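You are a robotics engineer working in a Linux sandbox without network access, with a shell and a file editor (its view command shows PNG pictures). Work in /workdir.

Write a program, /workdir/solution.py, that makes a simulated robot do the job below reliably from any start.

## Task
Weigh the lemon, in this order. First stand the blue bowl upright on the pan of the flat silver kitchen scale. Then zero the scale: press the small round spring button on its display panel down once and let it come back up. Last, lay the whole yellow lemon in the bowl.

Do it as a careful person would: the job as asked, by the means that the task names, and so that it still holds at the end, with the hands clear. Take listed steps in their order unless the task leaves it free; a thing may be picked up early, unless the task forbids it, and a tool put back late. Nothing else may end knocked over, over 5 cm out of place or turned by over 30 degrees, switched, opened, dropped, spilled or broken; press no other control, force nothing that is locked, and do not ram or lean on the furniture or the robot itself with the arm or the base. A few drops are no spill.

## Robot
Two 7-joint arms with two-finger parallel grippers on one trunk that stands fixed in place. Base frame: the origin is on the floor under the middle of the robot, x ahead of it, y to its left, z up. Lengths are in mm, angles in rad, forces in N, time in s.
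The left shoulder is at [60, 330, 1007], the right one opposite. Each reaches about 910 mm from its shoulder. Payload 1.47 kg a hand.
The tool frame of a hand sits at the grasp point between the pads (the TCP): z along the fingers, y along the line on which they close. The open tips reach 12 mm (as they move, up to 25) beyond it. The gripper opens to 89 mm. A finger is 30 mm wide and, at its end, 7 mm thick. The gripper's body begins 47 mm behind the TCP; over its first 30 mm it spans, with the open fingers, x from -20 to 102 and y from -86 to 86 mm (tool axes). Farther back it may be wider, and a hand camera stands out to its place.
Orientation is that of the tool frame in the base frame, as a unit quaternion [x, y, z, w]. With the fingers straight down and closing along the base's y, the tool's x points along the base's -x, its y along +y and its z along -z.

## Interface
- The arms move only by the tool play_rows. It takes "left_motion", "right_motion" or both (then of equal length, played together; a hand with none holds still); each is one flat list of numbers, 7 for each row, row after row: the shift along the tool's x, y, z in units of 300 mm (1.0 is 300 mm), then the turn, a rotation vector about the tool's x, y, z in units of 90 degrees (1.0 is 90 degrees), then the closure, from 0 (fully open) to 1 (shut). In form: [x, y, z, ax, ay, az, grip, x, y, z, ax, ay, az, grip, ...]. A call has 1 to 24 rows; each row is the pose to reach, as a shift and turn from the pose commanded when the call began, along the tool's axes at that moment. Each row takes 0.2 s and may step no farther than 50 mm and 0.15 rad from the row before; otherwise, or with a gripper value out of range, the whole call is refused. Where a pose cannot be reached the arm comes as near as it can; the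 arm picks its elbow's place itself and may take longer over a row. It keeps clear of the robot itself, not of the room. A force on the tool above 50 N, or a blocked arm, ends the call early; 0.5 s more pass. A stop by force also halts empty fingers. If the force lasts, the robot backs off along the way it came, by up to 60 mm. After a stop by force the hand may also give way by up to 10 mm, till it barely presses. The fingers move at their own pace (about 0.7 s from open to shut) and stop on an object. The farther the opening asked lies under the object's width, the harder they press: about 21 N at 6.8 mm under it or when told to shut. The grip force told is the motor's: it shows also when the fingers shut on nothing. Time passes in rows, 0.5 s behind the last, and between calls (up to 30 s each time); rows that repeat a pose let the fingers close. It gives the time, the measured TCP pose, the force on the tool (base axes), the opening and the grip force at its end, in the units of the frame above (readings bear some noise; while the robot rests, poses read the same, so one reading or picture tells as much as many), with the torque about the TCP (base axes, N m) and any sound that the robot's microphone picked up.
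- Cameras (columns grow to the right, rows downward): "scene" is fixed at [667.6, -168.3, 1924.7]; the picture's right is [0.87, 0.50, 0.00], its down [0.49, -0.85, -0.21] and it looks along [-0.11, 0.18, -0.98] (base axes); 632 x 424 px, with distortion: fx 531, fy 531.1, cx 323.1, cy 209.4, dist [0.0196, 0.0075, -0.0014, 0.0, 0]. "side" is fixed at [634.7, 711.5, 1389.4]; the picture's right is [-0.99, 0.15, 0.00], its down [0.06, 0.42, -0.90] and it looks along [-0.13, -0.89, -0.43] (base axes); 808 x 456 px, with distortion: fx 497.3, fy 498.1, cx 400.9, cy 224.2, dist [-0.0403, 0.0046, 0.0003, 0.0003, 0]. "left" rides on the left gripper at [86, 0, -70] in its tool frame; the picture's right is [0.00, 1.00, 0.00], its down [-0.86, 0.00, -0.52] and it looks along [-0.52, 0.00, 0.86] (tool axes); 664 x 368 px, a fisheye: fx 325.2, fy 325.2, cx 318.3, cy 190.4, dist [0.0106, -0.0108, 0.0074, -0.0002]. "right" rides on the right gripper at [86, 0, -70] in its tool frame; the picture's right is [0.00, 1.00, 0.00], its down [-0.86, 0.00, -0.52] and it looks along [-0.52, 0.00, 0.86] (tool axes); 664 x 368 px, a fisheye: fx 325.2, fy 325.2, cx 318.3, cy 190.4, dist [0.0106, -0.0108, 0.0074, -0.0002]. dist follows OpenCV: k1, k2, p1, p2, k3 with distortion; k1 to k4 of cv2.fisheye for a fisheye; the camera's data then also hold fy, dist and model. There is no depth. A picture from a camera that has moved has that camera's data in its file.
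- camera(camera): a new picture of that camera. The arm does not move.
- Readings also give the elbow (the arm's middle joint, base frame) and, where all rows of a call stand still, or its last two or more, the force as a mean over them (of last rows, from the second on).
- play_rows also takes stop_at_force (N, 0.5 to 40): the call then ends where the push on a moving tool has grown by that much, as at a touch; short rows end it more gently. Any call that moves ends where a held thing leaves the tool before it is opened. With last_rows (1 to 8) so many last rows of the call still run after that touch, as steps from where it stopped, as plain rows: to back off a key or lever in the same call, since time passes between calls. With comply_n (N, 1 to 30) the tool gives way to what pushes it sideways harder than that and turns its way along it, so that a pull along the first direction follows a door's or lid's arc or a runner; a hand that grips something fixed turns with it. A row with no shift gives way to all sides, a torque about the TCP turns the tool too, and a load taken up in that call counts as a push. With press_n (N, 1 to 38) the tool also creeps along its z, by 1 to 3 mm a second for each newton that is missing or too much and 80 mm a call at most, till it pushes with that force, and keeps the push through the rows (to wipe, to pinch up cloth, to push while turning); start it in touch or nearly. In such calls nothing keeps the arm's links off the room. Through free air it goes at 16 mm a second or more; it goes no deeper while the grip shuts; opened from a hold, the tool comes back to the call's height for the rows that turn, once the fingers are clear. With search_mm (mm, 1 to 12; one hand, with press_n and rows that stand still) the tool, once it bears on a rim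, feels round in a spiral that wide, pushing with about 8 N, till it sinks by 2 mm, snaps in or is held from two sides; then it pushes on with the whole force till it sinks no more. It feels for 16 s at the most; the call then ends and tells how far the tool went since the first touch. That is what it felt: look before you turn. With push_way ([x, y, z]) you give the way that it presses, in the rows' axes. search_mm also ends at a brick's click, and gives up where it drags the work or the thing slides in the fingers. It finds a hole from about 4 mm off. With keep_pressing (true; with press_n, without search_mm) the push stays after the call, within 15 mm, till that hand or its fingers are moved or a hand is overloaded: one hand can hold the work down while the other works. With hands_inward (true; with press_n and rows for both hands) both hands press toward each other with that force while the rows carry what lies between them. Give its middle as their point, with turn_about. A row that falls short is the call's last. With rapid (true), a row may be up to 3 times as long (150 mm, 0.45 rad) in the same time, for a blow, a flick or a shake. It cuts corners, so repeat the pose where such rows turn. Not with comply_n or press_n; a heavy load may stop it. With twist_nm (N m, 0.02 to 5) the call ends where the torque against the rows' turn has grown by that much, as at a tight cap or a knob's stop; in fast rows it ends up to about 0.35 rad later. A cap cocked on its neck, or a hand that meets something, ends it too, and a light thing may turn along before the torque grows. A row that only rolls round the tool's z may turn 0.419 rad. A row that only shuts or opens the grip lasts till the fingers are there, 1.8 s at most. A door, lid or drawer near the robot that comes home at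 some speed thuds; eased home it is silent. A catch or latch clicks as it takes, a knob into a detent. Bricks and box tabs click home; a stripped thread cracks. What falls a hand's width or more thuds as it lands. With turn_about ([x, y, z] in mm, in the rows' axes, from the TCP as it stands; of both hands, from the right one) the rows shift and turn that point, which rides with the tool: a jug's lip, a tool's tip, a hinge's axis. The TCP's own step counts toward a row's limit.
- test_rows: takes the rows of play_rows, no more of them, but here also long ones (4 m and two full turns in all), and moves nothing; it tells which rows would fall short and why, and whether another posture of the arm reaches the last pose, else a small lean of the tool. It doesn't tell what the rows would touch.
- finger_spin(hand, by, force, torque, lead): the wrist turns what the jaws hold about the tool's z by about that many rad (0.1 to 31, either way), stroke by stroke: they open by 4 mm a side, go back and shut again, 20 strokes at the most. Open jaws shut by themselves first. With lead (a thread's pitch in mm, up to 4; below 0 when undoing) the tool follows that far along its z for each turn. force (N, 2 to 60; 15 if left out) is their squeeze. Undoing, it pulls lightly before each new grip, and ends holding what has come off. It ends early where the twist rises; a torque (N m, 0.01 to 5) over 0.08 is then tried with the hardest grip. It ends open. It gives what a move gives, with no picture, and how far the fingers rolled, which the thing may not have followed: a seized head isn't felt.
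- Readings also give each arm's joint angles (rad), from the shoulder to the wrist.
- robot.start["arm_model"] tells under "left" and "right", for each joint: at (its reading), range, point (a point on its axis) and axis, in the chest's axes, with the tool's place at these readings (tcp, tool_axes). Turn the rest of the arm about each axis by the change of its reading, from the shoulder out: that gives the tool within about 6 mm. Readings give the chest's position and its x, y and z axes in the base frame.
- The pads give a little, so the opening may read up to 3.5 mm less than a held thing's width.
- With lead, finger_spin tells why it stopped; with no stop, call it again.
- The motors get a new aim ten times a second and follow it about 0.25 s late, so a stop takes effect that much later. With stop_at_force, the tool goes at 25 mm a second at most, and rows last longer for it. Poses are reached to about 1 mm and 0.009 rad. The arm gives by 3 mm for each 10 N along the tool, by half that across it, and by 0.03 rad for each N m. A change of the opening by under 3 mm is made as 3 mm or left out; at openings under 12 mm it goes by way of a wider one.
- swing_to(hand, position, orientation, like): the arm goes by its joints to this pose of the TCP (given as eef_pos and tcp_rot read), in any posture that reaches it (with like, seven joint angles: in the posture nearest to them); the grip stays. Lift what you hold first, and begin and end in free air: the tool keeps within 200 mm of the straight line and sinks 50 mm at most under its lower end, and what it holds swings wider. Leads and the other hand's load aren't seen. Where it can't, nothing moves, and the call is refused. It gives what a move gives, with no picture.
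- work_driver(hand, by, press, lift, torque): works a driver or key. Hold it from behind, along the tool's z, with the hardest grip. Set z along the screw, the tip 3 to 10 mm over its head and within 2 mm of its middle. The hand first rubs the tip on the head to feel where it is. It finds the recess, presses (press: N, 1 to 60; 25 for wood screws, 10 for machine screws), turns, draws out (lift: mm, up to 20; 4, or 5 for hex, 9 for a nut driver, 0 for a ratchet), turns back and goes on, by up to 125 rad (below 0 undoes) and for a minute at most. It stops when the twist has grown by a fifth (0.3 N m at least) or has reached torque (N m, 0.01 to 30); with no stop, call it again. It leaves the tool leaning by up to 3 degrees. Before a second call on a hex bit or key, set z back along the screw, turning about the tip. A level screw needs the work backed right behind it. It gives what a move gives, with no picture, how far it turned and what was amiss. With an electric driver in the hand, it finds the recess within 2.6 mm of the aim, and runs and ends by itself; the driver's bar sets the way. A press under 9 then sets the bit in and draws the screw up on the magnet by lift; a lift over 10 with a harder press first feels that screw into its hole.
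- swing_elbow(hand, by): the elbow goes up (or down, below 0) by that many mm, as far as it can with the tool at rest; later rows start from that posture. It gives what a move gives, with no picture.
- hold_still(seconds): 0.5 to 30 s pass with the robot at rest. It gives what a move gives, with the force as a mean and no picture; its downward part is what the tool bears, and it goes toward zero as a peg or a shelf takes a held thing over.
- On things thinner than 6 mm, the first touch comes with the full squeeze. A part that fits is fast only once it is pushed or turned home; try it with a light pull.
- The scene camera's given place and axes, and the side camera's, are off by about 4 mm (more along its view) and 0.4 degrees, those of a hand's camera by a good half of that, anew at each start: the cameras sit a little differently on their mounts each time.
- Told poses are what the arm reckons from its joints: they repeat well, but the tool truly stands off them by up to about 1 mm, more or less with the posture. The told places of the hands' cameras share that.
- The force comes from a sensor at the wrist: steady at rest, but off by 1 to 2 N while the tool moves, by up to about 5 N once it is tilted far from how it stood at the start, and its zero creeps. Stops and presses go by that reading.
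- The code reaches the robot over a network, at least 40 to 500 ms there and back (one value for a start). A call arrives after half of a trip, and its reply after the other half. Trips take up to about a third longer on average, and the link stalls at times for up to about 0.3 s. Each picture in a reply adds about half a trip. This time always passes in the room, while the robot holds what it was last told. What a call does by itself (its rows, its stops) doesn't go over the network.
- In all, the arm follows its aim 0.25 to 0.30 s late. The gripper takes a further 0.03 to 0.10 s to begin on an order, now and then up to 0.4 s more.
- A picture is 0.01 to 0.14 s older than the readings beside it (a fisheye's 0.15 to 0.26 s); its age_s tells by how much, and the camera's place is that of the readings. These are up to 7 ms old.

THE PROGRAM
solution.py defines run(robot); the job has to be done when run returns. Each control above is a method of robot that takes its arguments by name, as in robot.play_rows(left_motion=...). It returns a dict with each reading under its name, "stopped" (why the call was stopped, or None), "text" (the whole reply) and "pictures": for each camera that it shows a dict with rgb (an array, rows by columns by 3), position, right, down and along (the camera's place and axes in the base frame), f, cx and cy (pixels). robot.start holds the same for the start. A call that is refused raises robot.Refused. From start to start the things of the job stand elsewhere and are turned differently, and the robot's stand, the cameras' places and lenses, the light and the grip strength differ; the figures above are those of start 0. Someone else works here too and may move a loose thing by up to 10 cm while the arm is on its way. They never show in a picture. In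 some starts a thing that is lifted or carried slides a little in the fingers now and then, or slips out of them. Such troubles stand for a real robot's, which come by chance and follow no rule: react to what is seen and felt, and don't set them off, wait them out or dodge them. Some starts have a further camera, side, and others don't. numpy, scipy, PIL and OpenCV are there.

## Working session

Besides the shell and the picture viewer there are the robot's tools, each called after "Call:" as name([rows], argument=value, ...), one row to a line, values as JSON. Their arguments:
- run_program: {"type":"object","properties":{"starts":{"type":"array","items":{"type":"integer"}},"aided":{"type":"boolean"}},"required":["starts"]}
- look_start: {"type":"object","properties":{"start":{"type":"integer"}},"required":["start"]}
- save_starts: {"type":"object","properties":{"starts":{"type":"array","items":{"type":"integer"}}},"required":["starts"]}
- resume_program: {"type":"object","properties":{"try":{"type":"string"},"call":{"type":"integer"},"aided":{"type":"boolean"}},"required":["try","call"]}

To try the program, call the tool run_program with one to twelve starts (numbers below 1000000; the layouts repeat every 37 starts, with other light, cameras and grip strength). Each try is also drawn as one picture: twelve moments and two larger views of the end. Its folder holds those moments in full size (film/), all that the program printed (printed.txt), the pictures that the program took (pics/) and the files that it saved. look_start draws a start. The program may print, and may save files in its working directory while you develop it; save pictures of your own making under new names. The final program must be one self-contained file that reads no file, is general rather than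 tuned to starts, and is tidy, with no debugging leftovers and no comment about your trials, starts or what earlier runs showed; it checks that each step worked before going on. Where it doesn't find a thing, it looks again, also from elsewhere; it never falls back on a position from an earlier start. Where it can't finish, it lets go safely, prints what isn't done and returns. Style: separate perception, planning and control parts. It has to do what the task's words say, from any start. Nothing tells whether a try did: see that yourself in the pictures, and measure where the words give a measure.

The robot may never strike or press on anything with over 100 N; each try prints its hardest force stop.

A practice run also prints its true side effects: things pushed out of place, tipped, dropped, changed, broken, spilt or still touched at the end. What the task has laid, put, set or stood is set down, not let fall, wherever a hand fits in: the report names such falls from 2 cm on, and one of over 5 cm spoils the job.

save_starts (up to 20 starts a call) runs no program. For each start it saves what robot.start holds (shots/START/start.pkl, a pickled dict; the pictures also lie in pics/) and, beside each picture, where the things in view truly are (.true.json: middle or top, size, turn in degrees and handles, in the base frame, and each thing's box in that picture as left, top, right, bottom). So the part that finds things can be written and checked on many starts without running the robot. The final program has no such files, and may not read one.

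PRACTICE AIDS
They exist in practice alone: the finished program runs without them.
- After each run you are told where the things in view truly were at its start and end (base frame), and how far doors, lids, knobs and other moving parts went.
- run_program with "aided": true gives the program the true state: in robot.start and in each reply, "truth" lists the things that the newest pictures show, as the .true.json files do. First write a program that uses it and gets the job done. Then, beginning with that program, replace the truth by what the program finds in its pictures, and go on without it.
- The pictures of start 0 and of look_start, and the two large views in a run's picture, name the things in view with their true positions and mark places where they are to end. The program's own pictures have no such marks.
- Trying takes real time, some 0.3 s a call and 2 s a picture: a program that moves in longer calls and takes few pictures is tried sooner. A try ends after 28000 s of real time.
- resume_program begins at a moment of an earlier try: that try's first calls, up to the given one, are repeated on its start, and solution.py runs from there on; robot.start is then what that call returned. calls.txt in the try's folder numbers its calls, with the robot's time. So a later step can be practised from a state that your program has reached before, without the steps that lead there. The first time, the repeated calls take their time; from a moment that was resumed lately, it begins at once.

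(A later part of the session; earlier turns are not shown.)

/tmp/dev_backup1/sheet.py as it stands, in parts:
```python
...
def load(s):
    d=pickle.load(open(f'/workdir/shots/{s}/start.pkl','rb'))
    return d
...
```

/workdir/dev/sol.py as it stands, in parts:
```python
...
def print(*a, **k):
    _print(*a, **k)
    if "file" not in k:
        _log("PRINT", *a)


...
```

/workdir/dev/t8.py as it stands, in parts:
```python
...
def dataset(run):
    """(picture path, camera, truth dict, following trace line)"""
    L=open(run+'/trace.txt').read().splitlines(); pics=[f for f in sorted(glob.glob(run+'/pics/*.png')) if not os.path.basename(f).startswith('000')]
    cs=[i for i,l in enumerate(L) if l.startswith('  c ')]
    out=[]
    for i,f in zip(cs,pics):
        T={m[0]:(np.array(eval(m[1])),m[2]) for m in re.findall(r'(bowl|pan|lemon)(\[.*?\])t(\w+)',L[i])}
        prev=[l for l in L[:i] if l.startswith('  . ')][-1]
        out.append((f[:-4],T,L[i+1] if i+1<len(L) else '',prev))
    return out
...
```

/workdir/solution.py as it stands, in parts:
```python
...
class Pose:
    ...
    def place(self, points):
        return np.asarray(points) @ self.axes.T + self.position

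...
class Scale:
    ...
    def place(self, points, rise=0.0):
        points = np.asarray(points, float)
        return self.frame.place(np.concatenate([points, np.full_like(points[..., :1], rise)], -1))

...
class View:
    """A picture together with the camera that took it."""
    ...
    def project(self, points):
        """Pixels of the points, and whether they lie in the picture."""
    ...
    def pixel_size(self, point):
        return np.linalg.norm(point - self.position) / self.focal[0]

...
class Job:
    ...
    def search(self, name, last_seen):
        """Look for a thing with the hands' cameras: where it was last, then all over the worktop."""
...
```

Call:
run_program(starts=[20,21,22,23,24,25,26], aided=false)

```text
start 20: the program ran to its end; ended at 207 s after 118 calls; force stops 0; side effects: none; picture: runs/020_start20/film.png
truly, at the start (base frame, mm): cereal bowl middle [604.0, -349.0, 949.0], turned -37.0 degrees; kitchen scale pan top [720.0, 100.0, 933.0], turned -90.0 degrees; kitchen scale tare button middle [616.0, 45.0, 934.0], slid to -0.0 (shut 0.0, open 2.0); lemon middle [833.0, -52.0, 941.0], turned -161.0 degrees
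truly, at the end (base frame, mm): cereal bowl middle [719.0, 101.0, 967.0], turned 43.0 degrees; kitchen scale pan top [720.0, 100.0, 933.0], turned -90.0 degrees; kitchen scale tare button middle [616.0, 45.0, 934.0], slid to -0.0 (shut 0.0, open 2.0); lemon middle [703.0, 101.0, 967.0], turned -156.0 degrees
truly, parts that move: kitchen scale tare button slides from 0 (shut) to 2 (open) mm: -0 at the start, -0 to 2 on the way, -0 at the end; baking drawer slides from 0 (shut) to 400 (open) mm: 0 at the start, 0 to 0 on the way, 0 at the end; dial turns from 0 (shut) to 355 (open) degrees: 0 at the start, 0 to 0 on the way, 0 at the end; pantry drawer slides from 0 (shut) to 400 (open) mm: 0 at the start, 0 to 0 on the way, 0 at the end
Done: the bowl stands on the zeroed scale with the lemon in it.

start 21: the program ran to its end; ended at 163 s after 101 calls; force stops 0; side effects: none; picture: runs/020_start21/film.png
truly, at the start (base frame, mm): cereal bowl middle [864.0, -201.0, 949.0], turned -151.0 degrees; kitchen scale pan top [641.0, 108.0, 933.0], turned -90.0 degrees; kitchen scale tare button middle [537.0, 53.0, 934.0], slid to -0.0 (shut 0.0, open 2.0); lemon middle [534.0, -268.0, 941.0], turned 30.0 degrees; kitchen scale middle [623.0, 108.0, 924.0], turned -90.0 degrees
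truly, at the end (base frame, mm): cereal bowl middle [640.0, 110.0, 967.0], turned -129.0 degrees; kitchen scale pan top [641.0, 108.0, 933.0], turned -90.0 degrees; kitchen scale tare button middle [537.0, 53.0, 934.0], slid to -0.0 (shut 0.0, open 2.0); lemon middle [639.0, 109.0, 967.0], turned 66.0 degrees
truly, parts that move: kitchen scale tare button slides from 0 (shut) to 2 (open) mm: -0 at the start, -0 to 2 on the way, -0 at the end; baking drawer slides from 0 (shut) to 400 (open) mm: 0 at the start, 0 to 0 on the way, 0 at the end; dial turns from 0 (shut) to 355 (open) degrees: 0 at the start, 0 to 0 on the way, 0 at the end; pantry drawer slides from 0 (shut) to 400 (open) mm: 0 at the start, 0 to 0 on the way, 0 at the end
Done: the bowl stands on the zeroed scale with the lemon in it.

start 22: the program ran to its end; ended at 190 s after 124 calls; force stops 0; side effects: none; picture: runs/020_start22/film.png
truly, at the start (base frame, mm): cereal bowl middle [851.0, -82.0, 949.0], turned 101.0 degrees; kitchen scale pan top [696.0, 135.0, 933.0], turned -90.0 degrees; kitchen scale tare button middle [592.0, 80.0, 934.0], slid to -0.0 (shut 0.0, open 2.0); lemon middle [516.0, -60.0, 941.0], turned -123.0 degrees; kitchen scale middle [678.0, 135.0, 924.0], turned -90.0 degrees
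truly, at the end (base frame, mm): cereal bowl middle [701.0, 135.0, 967.0], turned 120.0 degrees; kitchen scale pan top [696.0, 135.0, 933.0], turned -90.0 degrees; kitchen scale tare button middle [592.0, 80.0, 934.0], slid to -0.0 (shut 0.0, open 2.0); lemon middle [698.0, 130.0, 967.0], turned -95.0 degrees
truly, parts that move: kitchen scale tare button slides from 0 (shut) to 2 (open) mm: -0 at the start, -0 to 2 on the way, -0 at the end; baking drawer slides from 0 (shut) to 400 (open) mm: 0 at the start, 0 to 0 on the way, 0 at the end; dial turns from 0 (shut) to 355 (open) degrees: 0 at the start, 0 to 0 on the way, 0 at the end; pantry drawer slides from 0 (shut) to 400 (open) mm: 0 at the start, 0 to 0 on the way, 0 at the end
Done: the bowl stands on the zeroed scale with the lemon in it.

start 23: the program ran to its end; ended at 178 s after 106 calls; force stops 0; side effects: none; picture: runs/020_start23/film.png
truly, at the start (base frame, mm): cereal bowl middle [504.0, -550.0, 949.0], turned 84.0 degrees; kitchen scale pan top [580.0, -303.0, 933.0], turned -135.0 degrees; kitchen scale tare button middle [467.0, -268.0, 934.0], slid to -0.0 (shut 0.0, open 2.0); lemon middle [347.0, -372.0, 941.0], turned -26.0 degrees; dial middle [362.0, -721.0, 963.0], turned to 0.0 degrees (shut 0.0, open 355.0); kitchen timer middle [362.0, -721.0, 932.0], turned -180.0 degrees; kitchen scale middle [567.0, -290.0, 924.0], turned -135.0 degrees
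truly, at the end (base frame, mm): cereal bowl middle [580.0, -306.0, 967.0], turned 103.0 degrees; kitchen scale pan top [580.0, -303.0, 933.0], turned -135.0 degrees; kitchen scale tare button middle [467.0, -268.0, 934.0], slid to -0.0 (shut 0.0, open 2.0); lemon middle [586.0, -302.0, 967.0], turned -7.0 degrees; dial middle [362.0, -721.0, 963.0], turned to 0.0 degrees (shut 0.0, open 355.0); kitchen timer middle [362.0, -721.0, 932.0], turned -180.0 degrees
truly, parts that move: kitchen scale tare button slides from 0 (shut) to 2 (open) mm: -0 at the start, -0 to 2 on the way, -0 at the end; dial turns from 0 (shut) to 355 (open) degrees: 0 at the start, 0 to 0 on the way, 0 at the end; baking drawer slides from 0 (shut) to 400 (open) mm: 0 at the start, 0 to 0 on the way, 0 at the end; pantry drawer slides from 0 (shut) to 400 (open) mm: 0 at the start, 0 to 0 on the way, 0 at the end
Done: the bowl stands on the zeroed scale with the lemon in it.

start 24: the program ran to its end; ended at 170 s after 109 calls; force stops 0; side effects: none; picture: runs/020_start24/film.png
truly, at the start (base frame, mm): cereal bowl middle [554.0, -351.0, 949.0], turned -161.0 degrees; kitchen scale pan top [623.0, 62.0, 933.0], turned -90.0 degrees; kitchen scale tare button middle [519.0, 7.0, 934.0], slid to -0.0 (shut 0.0, open 2.0); lemon middle [741.0, -90.0, 941.0], turned 133.0 degrees; kitchen scale middle [605.0, 62.0, 924.0], turned -90.0 degrees
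truly, at the end (base frame, mm): cereal bowl middle [623.0, 58.0, 967.0], turned -122.0 degrees; kitchen scale pan top [623.0, 62.0, 933.0], turned -90.0 degrees; kitchen scale tare button middle [519.0, 7.0, 934.0], slid to -0.0 (shut 0.0, open 2.0); lemon middle [623.0, 56.0, 967.0], turned 139.0 degrees
truly, parts that move: kitchen scale tare button slides from 0 (shut) to 2 (open) mm: -0 at the start, -0 to 2 on the way, -0 at the end; baking drawer slides from 0 (shut) to 400 (open) mm: 0 at the start, 0 to 0 on the way, 0 at the end; dial turns from 0 (shut) to 355 (open) degrees: 0 at the start, 0 to 0 on the way, 0 at the end; pantry drawer slides from 0 (shut) to 400 (open) mm: 0 at the start, 0 to 0 on the way, 0 at the end
Done: the bowl stands on the zeroed scale with the lemon in it.

start 25: the program ran to its end; ended at 166 s after 106 calls; force stops 0; side effects: none; picture: runs/020_start25/film.png
truly, at the start (base frame, mm): cereal bowl middle [663.0, -279.0, 949.0], turned -64.0 degrees; kitchen scale pan top [669.0, 108.0, 933.0], turned -90.0 degrees; kitchen scale tare button middle [565.0, 53.0, 934.0], slid to -0.0 (shut 0.0, open 2.0); lemon middle [798.0, -87.0, 941.0], turned 107.0 degrees
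truly, at the end (base frame, mm): cereal bowl middle [671.0, 109.0, 967.0], turned -43.0 degrees; kitchen scale pan top [669.0, 108.0, 933.0], turned -90.0 degrees; kitchen scale tare button middle [565.0, 53.0, 934.0], slid to -0.0 (shut 0.0, open 2.0); lemon middle [671.0, 112.0, 967.0], turned 145.0 degrees
truly, parts that move: kitchen scale tare button slides from 0 (shut) to 2 (open) mm: -0 at the start, -0 to 2 on the way, -0 at the end; baking drawer slides from 0 (shut) to 400 (open) mm: 0 at the start, 0 to 0 on the way, 0 at the end; dial turns from 0 (shut) to 355 (open) degrees: 0 at the start, 0 to 0 on the way, 0 at the end; pantry drawer slides from 0 (shut) to 400 (open) mm: 0 at the start, 0 to 0 on the way, 0 at the end
Done: the bowl stands on the zeroed scale with the lemon in it.

start 26: the program ran to its end; ended at 179 s after 107 calls; force stops 0; side effects: none; picture: runs/020_start26/film.png
truly, at the start (base frame, mm): cereal bowl middle [840.0, 208.0, 949.0], turned 81.0 degrees; kitchen scale pan top [497.0, 213.0, 933.0], turned -45.0 degrees; kitchen scale tare button middle [462.0, 100.0, 934.0], slid to -0.0 (shut 0.0, open 2.0); lemon middle [581.0, -104.0, 941.0], turned 162.0 degrees; kitchen scale middle [484.0, 200.0, 924.0], turned -45.0 degrees
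truly, at the end (base frame, mm): cereal bowl middle [498.0, 208.0, 967.0], turned 123.0 degrees; kitchen scale pan top [497.0, 213.0, 933.0], turned -45.0 degrees; kitchen scale tare button middle [462.0, 100.0, 934.0], slid to -0.0 (shut 0.0, open 2.0); lemon middle [499.0, 216.0, 968.0], turned 161.0 degrees
truly, parts that move: kitchen scale tare button slides from 0 (shut) to 2 (open) mm: -0 at the start, -0 to 2 on the way, -0 at the end; baking drawer slides from 0 (shut) to 400 (open) mm: 0 at the start, 0 to 0 on the way, 0 at the end; dial turns from 0 (shut) to 355 (open) degrees: 0 at the start, 0 to 0 on the way, 0 at the end; pantry drawer slides from 0 (shut) to 400 (open) mm: 0 at the start, 0 to 0 on the way, 0 at the end
Done: the bowl stands on the zeroed scale with the lemon in it.
```

View /workdir/runs/020_start20/film.png

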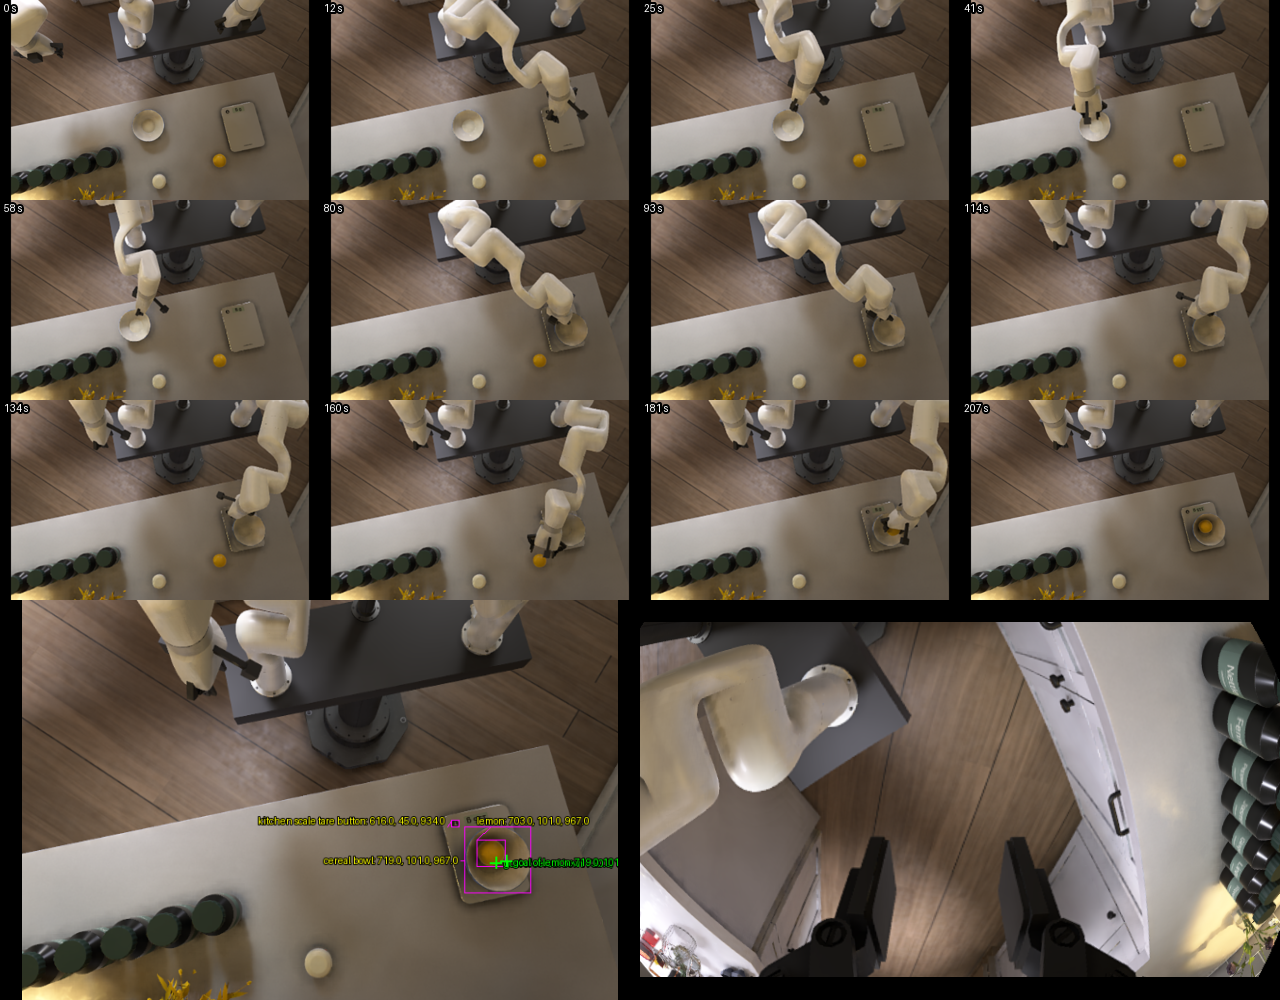

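```bash
cd /workdir; ls runs/020_start20 runs/020_start20/pics; cat runs/020_start20/calls.txt | cut -c1-200 | head -130
```

```text
runs/020_start20:
calls.txt
film
film.png
pics
printed.txt
solution.py

runs/020_start20/pics:
000_left.json
000_left.png
000_right.json
000_right.png
000_scene.json
000_scene.png
000_side.json
000_side.png
005_scene.json
005_scene.png
010_right.json
010_right.png
015_right.json
015_right.png
022_right.json
022_right.png
026_right.json
026_right.png
035_right.json
035_right.png
043_right.json
043_right.png
047_right.json
047_right.png
053_right.json
053_right.png
057_right.json
057_right.png
061_right.json
061_right.png
076_left.json
076_left.png
081_left.json
081_left.png
106_left.json
106_left.png
111_left.json
111_left.png
115_left.json
115_left.png
119_left.json
119_left.png
132_left.json
132_left.png
145_left.json
145_left.png
1 2.4 s swing_to
2 3.9 s swing_to
3 5.3 s hold_still
4 5.6 s camera
5 10.4 s swing_to
6 11.8 s play_rows
7 13.2 s hold_still
8 13.4 s camera
9 16.3 s swing_to
10 18.6 s play_rows
11 19.9 s hold_still
12 20.3 s camera
13 22.9 s play_rows
14 24.5 s swing_to
15 26.2 s play_rows
16 28.0 s play_rows
17 29.3 s hold_still
18 29.6 s camera
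19 31.9 s play_rows
20 33.2 s hold_still
21 33.5 s camera
22 35.8 s play_rows
23 37.4 s play_rows
24 39.1 s swing_to
25 40.8 s play_rows
26 42.7 s play_rows
27 44.0 s hold_still
28 44.3 s camera
29 46.9 s play_rows
30 48.7 s swing_to
31 50.5 s play_rows
32 52.3 s play_rows
33 53.6 s hold_still
34 54.0 s camera
35 56.2 s play_rows
36 57.6 s hold_still
37 57.9 s camera
38 61.8 s play_rows
39 64.4 s play_rows
40 67.0 s play_rows
41 68.3 s hold_still
42 68.6 s camera
43 74.6 s play_rows
44 75.9 s hold_still
45 76.2 s camera
46 78.6 s play_rows
47 79.9 s hold_still
48 80.2 s camera
49 82.6 s hold_still
50 86.2 s play_rows
51 87.4 s play_rows
52 88.7 s hold_still
53 90.5 s play_rows
54 93.0 s play_rows
55 94.8 s play_rows
56 97.7 s swing_to
57 101.1 s swing_to
58 102.5 s play_rows
59 103.9 s hold_still
60 104.2 s camera
61 107.8 s swing_to
62 109.8 s play_rows
63 111.1 s hold_still
64 111.5 s camera
65 113.7 s play_rows
66 116.2 s play_rows
67 117.4 s hold_still
68 118.8 s play_rows
69 120.3 s play_rows
70 121.7 s play_rows
71 123.1 s play_rows
72 124.7 s play_rows
73 126.2 s play_rows
74 127.6 s play_rows
75 129.0 s play_rows
76 130.4 s play_rows
77 132.3 s play_rows
78 134.4 s play_rows
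79 136.5 s play_rows
80 139.5 s swing_to
81 141.0 s play_rows
82 143.0 s play_rows
83 144.3 s hold_still
84 144.6 s camera
85 148.2 s swing_to
86 150.8 s play_rows
87 152.1 s hold_still
88 152.4 s camera
89 154.9 s play_rows
90 156.4 s play_rows
91 157.7 s hold_still
92 158.0 s camera
93 160.1 s play_rows
94 161.4 s hold_still
95 161.7 s camera
96 165.6 s play_rows
97 167.2 s play_rows
98 168.9 s play_rows
99 170.7 s play_rows
100 172.3 s play_rows
101 173.9 s play_rows
102 175.6 s play_rows
103 177.4 s play_rows
104 180.7 s play_rows
105 182.0 s hold_still
106 182.3 s camera
107 186.6 s play_rows
108 187.9 s hold_still
109 191.6 s play_rows
110 192.8 s play_rows
111 194.2 s hold_still
112 195.8 s play_rows
113 198.2 s play_rows
114 200.1 s play_rows
115 201.7 s play_rows
116 203.0 s hold_still
117 203.3 s camera
118 206.4 s swing_to
```

Call:
run_program(starts=[27,28,29,30,31,32,33,34,35,36], aided=false)

```text
start 27: the program ran to its end; ended at 192 s after 102 calls; force stops 0; side effects: none; picture: runs/021_start27/film.png
truly, at the start (base frame, mm): cereal bowl middle [758.0, -96.0, 949.0], turned -68.0 degrees; kitchen scale pan top [681.0, 210.0, 933.0], turned -90.0 degrees; kitchen scale tare button middle [577.0, 155.0, 934.0], slid to -0.0 (shut 0.0, open 2.0); lemon middle [621.0, 5.0, 941.0], turned 81.0 degrees; kitchen scale middle [663.0, 210.0, 924.0], turned -90.0 degrees
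truly, at the end (base frame, mm): cereal bowl middle [678.0, 210.0, 967.0], turned -49.0 degrees; kitchen scale pan top [681.0, 210.0, 933.0], turned -90.0 degrees; kitchen scale tare button middle [577.0, 155.0, 934.0], slid to -0.0 (shut 0.0, open 2.0); lemon middle [679.0, 213.0, 967.0], turned 97.0 degrees
truly, parts that move: kitchen scale tare button slides from 0 (shut) to 2 (open) mm: -0 at the start, -0 to 2 on the way, -0 at the end; baking drawer slides from 0 (shut) to 400 (open) mm: 0 at the start, 0 to 0 on the way, 0 at the end; dial turns from 0 (shut) to 355 (open) degrees: 0 at the start, 0 to 0 on the way, 0 at the end; pantry drawer slides from 0 (shut) to 400 (open) mm: 0 at the start, 0 to 0 on the way, 0 at the end
Done: the bowl stands on the zeroed scale with the lemon in it.

start 28: the program ran to its end; ended at 203 s after 120 calls; force stops 0; side effects: none; picture: runs/021_start28/film.png
truly, at the start (base frame, mm): cereal bowl middle [613.0, -301.0, 949.0], turned 56.0 degrees; kitchen scale pan top [691.0, 58.0, 933.0], turned -90.0 degrees; kitchen scale tare button middle [587.0, 3.0, 934.0], slid to -0.0 (shut 0.0, open 2.0); lemon middle [496.0, -137.0, 941.0], turned -85.0 degrees
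truly, at the end (base frame, mm): cereal bowl middle [691.0, 62.0, 967.0], turned 75.0 degrees; kitchen scale pan top [691.0, 58.0, 933.0], turned -90.0 degrees; kitchen scale tare button middle [587.0, 3.0, 934.0], slid to -0.0 (shut 0.0, open 2.0); lemon middle [688.0, 62.0, 967.0], turned -96.0 degrees
truly, parts that move: kitchen scale tare button slides from 0 (shut) to 2 (open) mm: -0 at the start, -0 to 2 on the way, -0 at the end; baking drawer slides from 0 (shut) to 400 (open) mm: 0 at the start, 0 to 0 on the way, 0 at the end; dial turns from 0 (shut) to 355 (open) degrees: 0 at the start, 0 to 0 on the way, 0 at the end; pantry drawer slides from 0 (shut) to 400 (open) mm: 0 at the start, 0 to 0 on the way, 0 at the end
Done: the bowl stands on the zeroed scale with the lemon in it.

start 29: the program ran to its end; ended at 198 s after 107 calls; force stops 0; side effects: none; picture: runs/021_start29/film.png
truly, at the start (base frame, mm): cereal bowl middle [715.0, 504.0, 949.0], turned -138.0 degrees; kitchen scale pan top [447.0, 526.0, 933.0], turned -45.0 degrees; kitchen scale tare button middle [412.0, 413.0, 934.0], slid to -0.0 (shut 0.0, open 2.0); lemon middle [616.0, 211.0, 941.0], turned -111.0 degrees; kitchen scale middle [434.0, 513.0, 924.0], turned -45.0 degrees
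truly, at the end (base frame, mm): cereal bowl middle [447.0, 529.0, 967.0], turned -131.0 degrees; kitchen scale pan top [447.0, 526.0, 933.0], turned -45.0 degrees; kitchen scale tare button middle [412.0, 413.0, 934.0], slid to -0.0 (shut 0.0, open 2.0); lemon middle [445.0, 530.0, 967.0], turned -66.0 degrees; kitchen scale middle [434.0, 513.0, 924.0], turned -45.0 degrees
truly, parts that move: kitchen scale tare button slides from 0 (shut) to 2 (open) mm: -0 at the start, -0 to 2 on the way, -0 at the end; baking drawer slides from 0 (shut) to 400 (open) mm: 0 at the start, 0 to 0 on the way, 0 at the end; dial turns from 0 (shut) to 355 (open) degrees: 0 at the start, 0 to 0 on the way, 0 at the end; pantry drawer slides from 0 (shut) to 400 (open) mm: 0 at the start, 0 to 0 on the way, 0 at the end
Done: the bowl stands on the zeroed scale with the lemon in it.

start 30: the program ran to its end; ended at 188 s after 122 calls; force stops 0; side effects: none; picture: runs/021_start30/film.png
truly, at the start (base frame, mm): cereal bowl middle [670.0, -203.0, 949.0], turned 114.0 degrees; kitchen scale pan top [729.0, 168.0, 933.0], turned -90.0 degrees; kitchen scale tare button middle [625.0, 113.0, 934.0], slid to -0.0 (shut 0.0, open 2.0); lemon middle [523.0, -83.0, 941.0], turned -135.0 degrees
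truly, at the end (base frame, mm): cereal bowl middle [731.0, 170.0, 967.0], turned 157.0 degrees; kitchen scale pan top [729.0, 168.0, 933.0], turned -90.0 degrees; kitchen scale tare button middle [625.0, 113.0, 934.0], slid to -0.0 (shut 0.0, open 2.0); lemon middle [729.0, 171.0, 967.0], turned -108.0 degrees
truly, parts that move: kitchen scale tare button slides from 0 (shut) to 2 (open) mm: -0 at the start, -0 to 2 on the way, -0 at the end; baking drawer slides from 0 (shut) to 400 (open) mm: 0 at the start, 0 to 0 on the way, 0 at the end; dial turns from 0 (shut) to 355 (open) degrees: 0 at the start, 0 to 0 on the way, 0 at the end; pantry drawer slides from 0 (shut) to 400 (open) mm: 0 at the start, 0 to 0 on the way, 0 at the end
Done: the bowl stands on the zeroed scale with the lemon in it.

start 31: the program ran to its end; ended at 166 s after 104 calls; force stops 0; side effects: none; picture: runs/021_start31/film.png
truly, at the start (base frame, mm): cereal bowl middle [668.0, -275.0, 949.0], turned -175.0 degrees; kitchen scale pan top [623.0, 62.0, 933.0], turned -90.0 degrees; kitchen scale tare button middle [519.0, 7.0, 934.0], slid to -0.0 (shut 0.0, open 2.0); lemon middle [511.0, -93.0, 941.0], turned -124.0 degrees; kitchen scale middle [605.0, 62.0, 924.0], turned -90.0 degrees
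truly, at the end (base frame, mm): cereal bowl middle [625.0, 65.0, 967.0], turned -136.0 degrees; kitchen scale pan top [623.0, 62.0, 933.0], turned -90.0 degrees; kitchen scale tare button middle [519.0, 7.0, 934.0], slid to -0.0 (shut 0.0, open 2.0); lemon middle [622.0, 66.0, 967.0], turned -134.0 degrees
truly, parts that move: kitchen scale tare button slides from 0 (shut) to 2 (open) mm: -0 at the start, -0 to 2 on the way, -0 at the end; baking drawer slides from 0 (shut) to 400 (open) mm: 0 at the start, 0 to 0 on the way, 0 at the end; dial turns from 0 (shut) to 355 (open) degrees: 0 at the start, 0 to 0 on the way, 0 at the end; pantry drawer slides from 0 (shut) to 400 (open) mm: 0 at the start, 0 to 0 on the way, 0 at the end
Done: the bowl stands on the zeroed scale with the lemon in it.

start 32: the program ran to its end; ended at 174 s after 103 calls; force stops 0; side effects: none; picture: runs/021_start32/film.png
truly, at the start (base frame, mm): cereal bowl middle [566.0, -255.0, 949.0], turned 30.0 degrees; kitchen scale pan top [593.0, 103.0, 933.0], turned -90.0 degrees; kitchen scale tare button middle [489.0, 48.0, 934.0], slid to -0.0 (shut 0.0, open 2.0); lemon middle [480.0, -52.0, 941.0], turned -124.0 degrees; kitchen scale middle [575.0, 103.0, 924.0], turned -90.0 degrees
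truly, at the end (base frame, mm): cereal bowl middle [593.0, 108.0, 967.0], turned 66.0 degrees; kitchen scale pan top [593.0, 103.0, 933.0], turned -90.0 degrees; kitchen scale tare button middle [489.0, 48.0, 934.0], slid to -0.0 (shut 0.0, open 2.0); lemon middle [588.0, 109.0, 968.0], turned -85.0 degrees; green jar lid middle [670.0, -515.0, 1075.0], turned -82.0 degrees
truly, parts that move: kitchen scale tare button slides from 0 (shut) to 2 (open) mm: -0 at the start, -0 to 2 on the way, -0 at the end; baking drawer slides from 0 (shut) to 400 (open) mm: 0 at the start, 0 to 0 on the way, 0 at the end; dial turns from 0 (shut) to 355 (open) degrees: 0 at the start, 0 to 0 on the way, 0 at the end; pantry drawer slides from 0 (shut) to 400 (open) mm: 0 at the start, 0 to 0 on the way, 0 at the end
Done: the bowl stands on the zeroed scale with the lemon in it.

start 33: the program ran to its end; ended at 214 s after 122 calls; force stops 0; side effects: none; picture: runs/021_start33/film.png
truly, at the start (base frame, mm): cereal bowl middle [422.0, -698.0, 949.0], turned 137.0 degrees; kitchen scale pan top [457.0, -397.0, 933.0], turned -135.0 degrees; kitchen scale tare button middle [344.0, -362.0, 934.0], slid to -0.0 (shut 0.0, open 2.0); lemon middle [110.0, -600.0, 941.0], turned 38.0 degrees; green jar lid middle [60.0, -888.0, 1075.0], turned -127.0 degrees; dial middle [239.0, -816.0, 963.0], turned to 0.0 degrees (shut 0.0, open 355.0); kitchen timer middle [239.0, -816.0, 932.0], turned 180.0 degrees; nettle tea jar middle [60.0, -888.0, 994.0], turned -127.0 degrees; green jar lid middle [-2.0, -958.0, 1075.0], turned -129.0 degrees; kitchen scale middle [444.0, -384.0, 924.0], turned -135.0 degrees
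truly, at the end (base frame, mm): cereal bowl middle [459.0, -397.0, 967.0], turned 179.0 degrees; kitchen scale pan top [457.0, -397.0, 933.0], turned -135.0 degrees; kitchen scale tare button middle [344.0, -362.0, 934.0], slid to -0.0 (shut 0.0, open 2.0); lemon middle [463.0, -398.0, 967.0], turned 96.0 degrees; kitchen scale middle [444.0, -384.0, 924.0], turned -135.0 degrees
truly, parts that move: kitchen scale tare button slides from 0 (shut) to 2 (open) mm: -0 at the start, -0 to 2 on the way, -0 at the end; dial turns from 0 (shut) to 355 (open) degrees: 0 at the start, 0 to 0 on the way, 0 at the end; baking drawer slides from 0 (shut) to 400 (open) mm: 0 at the start, 0 to 0 on the way, 0 at the end; pantry drawer slides from 0 (shut) to 400 (open) mm: 0 at the start, 0 to 0 on the way, 0 at the end
Done: the bowl stands on the zeroed scale with the lemon in it.

start 34: the program ran to its end; ended at 177 s after 106 calls; force stops 0; side effects: none; picture: runs/021_start34/film.png
truly, at the start (base frame, mm): cereal bowl middle [825.0, -222.0, 949.0], turned -43.0 degrees; kitchen scale pan top [614.0, 124.0, 933.0], turned -90.0 degrees; kitchen scale tare button middle [510.0, 69.0, 934.0], slid to -0.0 (shut 0.0, open 2.0); lemon middle [514.0, -117.0, 941.0], turned 34.0 degrees
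truly, at the end (base frame, mm): cereal bowl middle [615.0, 124.0, 967.0], turned -26.0 degrees; kitchen scale pan top [614.0, 124.0, 933.0], turned -90.0 degrees; kitchen scale tare button middle [510.0, 69.0, 934.0], slid to -0.0 (shut 0.0, open 2.0); lemon middle [616.0, 124.0, 967.0], turned 54.0 degrees; green jar lid middle [670.0, -515.0, 1075.0], turned -82.0 degrees
truly, parts that move: kitchen scale tare button slides from 0 (shut) to 2 (open) mm: -0 at the start, -0 to 2 on the way, -0 at the end; baking drawer slides from 0 (shut) to 400 (open) mm: 0 at the start, 0 to 0 on the way, 0 at the end; dial turns from 0 (shut) to 355 (open) degrees: 0 at the start, 0 to 0 on the way, 0 at the end; pantry drawer slides from 0 (shut) to 400 (open) mm: 0 at the start, 0 to 0 on the way, 0 at the end
Done: the bowl stands on the zeroed scale with the lemon in it.

start 35: the program ran to its end; ended at 168 s after 106 calls; force stops 0; side effects: none; picture: runs/021_start35/film.png
truly, at the start (base frame, mm): cereal bowl middle [799.0, 9.0, 949.0], turned 46.0 degrees; kitchen scale pan top [597.0, 152.0, 933.0], turned -90.0 degrees; kitchen scale tare button middle [493.0, 97.0, 934.0], slid to -0.0 (shut 0.0, open 2.0); lemon middle [513.0, -97.0, 941.0], turned 15.0 degrees; kitchen scale middle [579.0, 152.0, 924.0], turned -90.0 degrees
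truly, at the end (base frame, mm): cereal bowl middle [594.0, 152.0, 967.0], turned 64.0 degrees; kitchen scale pan top [597.0, 152.0, 933.0], turned -90.0 degrees; kitchen scale tare button middle [493.0, 97.0, 934.0], slid to -0.0 (shut 0.0, open 2.0); lemon middle [596.0, 156.0, 967.0], turned 30.0 degrees
truly, parts that move: kitchen scale tare button slides from 0 (shut) to 2 (open) mm: -0 at the start, -0 to 2 on the way, -0 at the end; baking drawer slides from 0 (shut) to 400 (open) mm: 0 at the start, 0 to 0 on the way, 0 at the end; dial turns from 0 (shut) to 355 (open) degrees: 0 at the start, 0 to 0 on the way, 0 at the end; pantry drawer slides from 0 (shut) to 400 (open) mm: 0 at the start, 0 to 0 on the way, 0 at the end
Done: the bowl stands on the zeroed scale with the lemon in it.

start 36: the program ran to its end; ended at 174 s after 102 calls; force stops 0; side effects: none; picture: runs/021_start36/film.png
truly, at the start (base frame, mm): cereal bowl middle [847.0, -150.0, 949.0], turned 91.0 degrees; kitchen scale pan top [691.0, 58.0, 933.0], turned -90.0 degrees; kitchen scale tare button middle [587.0, 3.0, 934.0], slid to -0.0 (shut 0.0, open 2.0); lemon middle [555.0, -255.0, 941.0], turned -81.0 degrees
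truly, at the end (base frame, mm): cereal bowl middle [693.0, 59.0, 967.0], turned 112.0 degrees; kitchen scale pan top [691.0, 58.0, 933.0], turned -90.0 degrees; kitchen scale tare button middle [587.0, 3.0, 934.0], slid to -0.0 (shut 0.0, open 2.0); lemon middle [689.0, 62.0, 968.0], turned -79.0 degrees
truly, parts that move: kitchen scale tare button slides from 0 (shut) to 2 (open) mm: -0 at the start, -0 to 2 on the way, -0 at the end; baking drawer slides from 0 (shut) to 400 (open) mm: 0 at the start, 0 to 0 on the way, 0 at the end; dial turns from 0 (shut) to 355 (open) degrees: 0 at the start, 0 to 0 on the way, 0 at the end; pantry drawer slides from 0 (shut) to 400 (open) mm: 0 at the start, 0 to 0 on the way, 0 at the end
Done: the bowl stands on the zeroed scale with the lemon in it.
```

```bash
cd /workdir
cat > dev/verify.py <<'EOF'
import sys, glob, json, os, re
sys.path.insert(0,'/workdir'); sys.dont_write_bytecode=True
import numpy as np, cv2
from PIL import Image
import solution as S
pans={20:(720,100,-90),21:(641,108,-90),22:(696,135,-90),23:(580,-303,-135),24:(623,62,-90),25:(669,108,-90),26:(497,213,-45),
27:(681,210,-90),28:(691,58,-90),29:(447,526,-45),30:(729,168,-90),31:(623,62,-90),32:(593,103,-90),33:(457,-397,-135),34:(614,124,-90),35:(597,152,-90),36:(691,58,-90)}
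rows=[]
for s in range(int(sys.argv[1]),int(sys.argv[2])):
    x,y,t=pans[s]; sc=S.Scale(np.array([x,y,933.]),np.radians(t+90))
    d=glob.glob(f'runs/02[01]_start{s}')[0]; tiles=[]
    for f in sorted(glob.glob(d+'/pics/*.png')):
        if not re.search('(left|right)',f) or os.path.basename(f).startswith('000'): continue
        j=json.load(open(f[:-3]+'json')); j['rgb']=np.array(Image.open(f).convert('RGB')); v=S.View(j)
        a,b=np.meshgrid(np.arange(-10,-126,-1.0),np.arange(75,-76,-1.0),indexing='ij')
        P=sc.place(np.stack([a,b],-1)); px,seen=v.project(P)
        if seen[80:108,45:105].mean()<1 or v.pixel_size(sc.button)>1.2: continue
        im=cv2.remap(j['rgb'],px.astype(np.float32),None,cv2.INTER_CUBIC)
        cv2.putText(im,f'{s}:'+os.path.basename(f)[:5],(2,12),0,0.42,(255,0,0),1); tiles.append(im)
    rows.append(tiles)
n=max(map(len,rows))
img=np.vstack([np.hstack(r+[np.zeros_like(r[0])]*(n-len(r))) for r in rows])
Image.fromarray(img).save(sys.argv[3]); print(img.shape)
EOF
python3 dev/verify.py 27 37 dev/verify_a.png; python3 dev/verify.py 20 27 dev/verify_b.png
for d in runs/020_* runs/021_*; do echo "$d $(cmp -s $d/solution.py solution.py && echo same) | $(cat $d/printed.txt | tr '\n' '|') | $(awk '{print substr($4,1,1)}' $d/calls.txt | tr -d '\n')"; done
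```

```text
(1160, 1812, 3)
(812, 1812, 3)
runs/020_start20 same | Done: the bowl stands on the zeroed scale with the lemon in it.| | sshcsphcsphcpspphcphcppspphcpspphcphcppphcphcphchpphpppssphcsphcpphppppppppppppspphcsphcpphcphcppppppppphcphpphpppphcs
runs/020_start21 same | Done: the bowl stands on the zeroed scale with the lemon in it.| | sshcsphcsphcpspphcphcppphcphcphchpphpppssphcsphcpphpppppppppppspphcsphcpphcphcppppppppphcphpphpppphcs
runs/020_start22 same | Done: the bowl stands on the zeroed scale with the lemon in it.| | sshcsphcsphcpspphcphcppspphcpspphcphcppphcphcphchppphpppssphcsphcpphppppppppppppspphcsphcpspphcphcpppppppppphcphpphpppspphcs
runs/020_start23 same | Done: the bowl stands on the zeroed scale with the lemon in it.| | sshcsphcsphcpspphcphcppphcphcphchpphpppspphcsphcpphpppppppppppspphcsphcpspphcphcpppppppppphcphpphpppspphcs
runs/020_start24 same | Done: the bowl stands on the zeroed scale with the lemon in it.| | sshcsphcsphcpspphcphcppphcphcphchpphpppssphcsphcpphppppppppppppspphcsspphcpphcphcppppppppphcphpphpphpppssphcs
runs/020_start25 same | Done: the bowl stands on the zeroed scale with the lemon in it.| | sshcsphcsphcpspphcphcppphcphcphchpphpppssphcsphcpphpppppppppppspphcsspphcpphcphcpppppppppphcphpphpppssphcs
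runs/020_start26 same | Done: the bowl stands on the zeroed scale with the lemon in it.| | sshcsphcsphcpspphcphcppphcphcphchpphpppspphcsphcpphpppppppppppspphcssphcpspphcphcpppppppppphcphpphpppssphcs
runs/021_start27 same | Done: the bowl stands on the zeroed scale with the lemon in it.| | sshcsphcsphcpspphcphcppphcphcphchpphpppssphcsphcpphpppppppppppspphcsphcpphcphcpppppppppphcphpphpppphcs
runs/021_start28 same | Done: the bowl stands on the zeroed scale with the lemon in it.| | sshcsphcsphcpspphcphcppspphcpspphcphcppphcphcphchpphpppssphcsphcpphpppppppppppspphcsphcpspphcphcpppppppppphcphpphpppphcs
runs/021_start29 same | Done: the bowl stands on the zeroed scale with the lemon in it.| | sshcsphcsphcpspphcphcppphcphcphchppphpppspphcsphcpphpppppppppppspphcsphcpspphcphcpppppppppphcphpphpppspphcs
runs/021_start30 same | Done: the bowl stands on the zeroed scale with the lemon in it.| | sshcsphcsphcpspphcphcppspphcpspphcphcppphcphcphchpphpppspphcsphcpphppppppppppppspphcsphcpspphcphcppppppppphcphpphpppspphcs
runs/021_start31 same | Done: the bowl stands on the zeroed scale with the lemon in it.| | sshcsphcsphcpspphcphcppphcphcphchpphpppssphcsphcpphpppppppppppspphcsphcpphcphcpppppppppphcphpphpppspphcs
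runs/021_start32 same | Done: the bowl stands on the zeroed scale with the lemon in it.| | sshcsphcsphcpspphcphcppphcphcphchpphpppssphcsphcpphpppppppppppspphcsphcpphcphcppppppppphcphpphpppspphcs
runs/021_start33 same | Done: the bowl stands on the zeroed scale with the lemon in it.| | sshcsphcsphcpspphcphcppspphcpspphcphcppphcphcphchpphpppspphcsphcpphpppppppppppspphcsphcpspphcphcpppppppppphcphpphpppspphcs
runs/021_start34 same | Done: the bowl stands on the zeroed scale with the lemon in it.| | sshcsphcsphcpspphcphcppphcphcphchpphpppssphcsphcpphpppppppppppspphcsphcpspphcphcpppppppppphcphpphpppspphcs
runs/021_start35 same | Done: the bowl stands on the zeroed scale with the lemon in it.| | sshcsphcsphcpspphcphcppphcphcphchpphpppspphcsphcpphpppppppppppspphcsphcpspphcphcpppppppppphcphpphpppspphcs
runs/021_start36 same | Done: the bowl stands on the zeroed scale with the lemon in it.| | sshcsphcsphcpspphcphcppphcphcphchpphpppssphcsphcpphppppppppppppspphcsphcpphcphcppppppppphcphpphpppphcs
```

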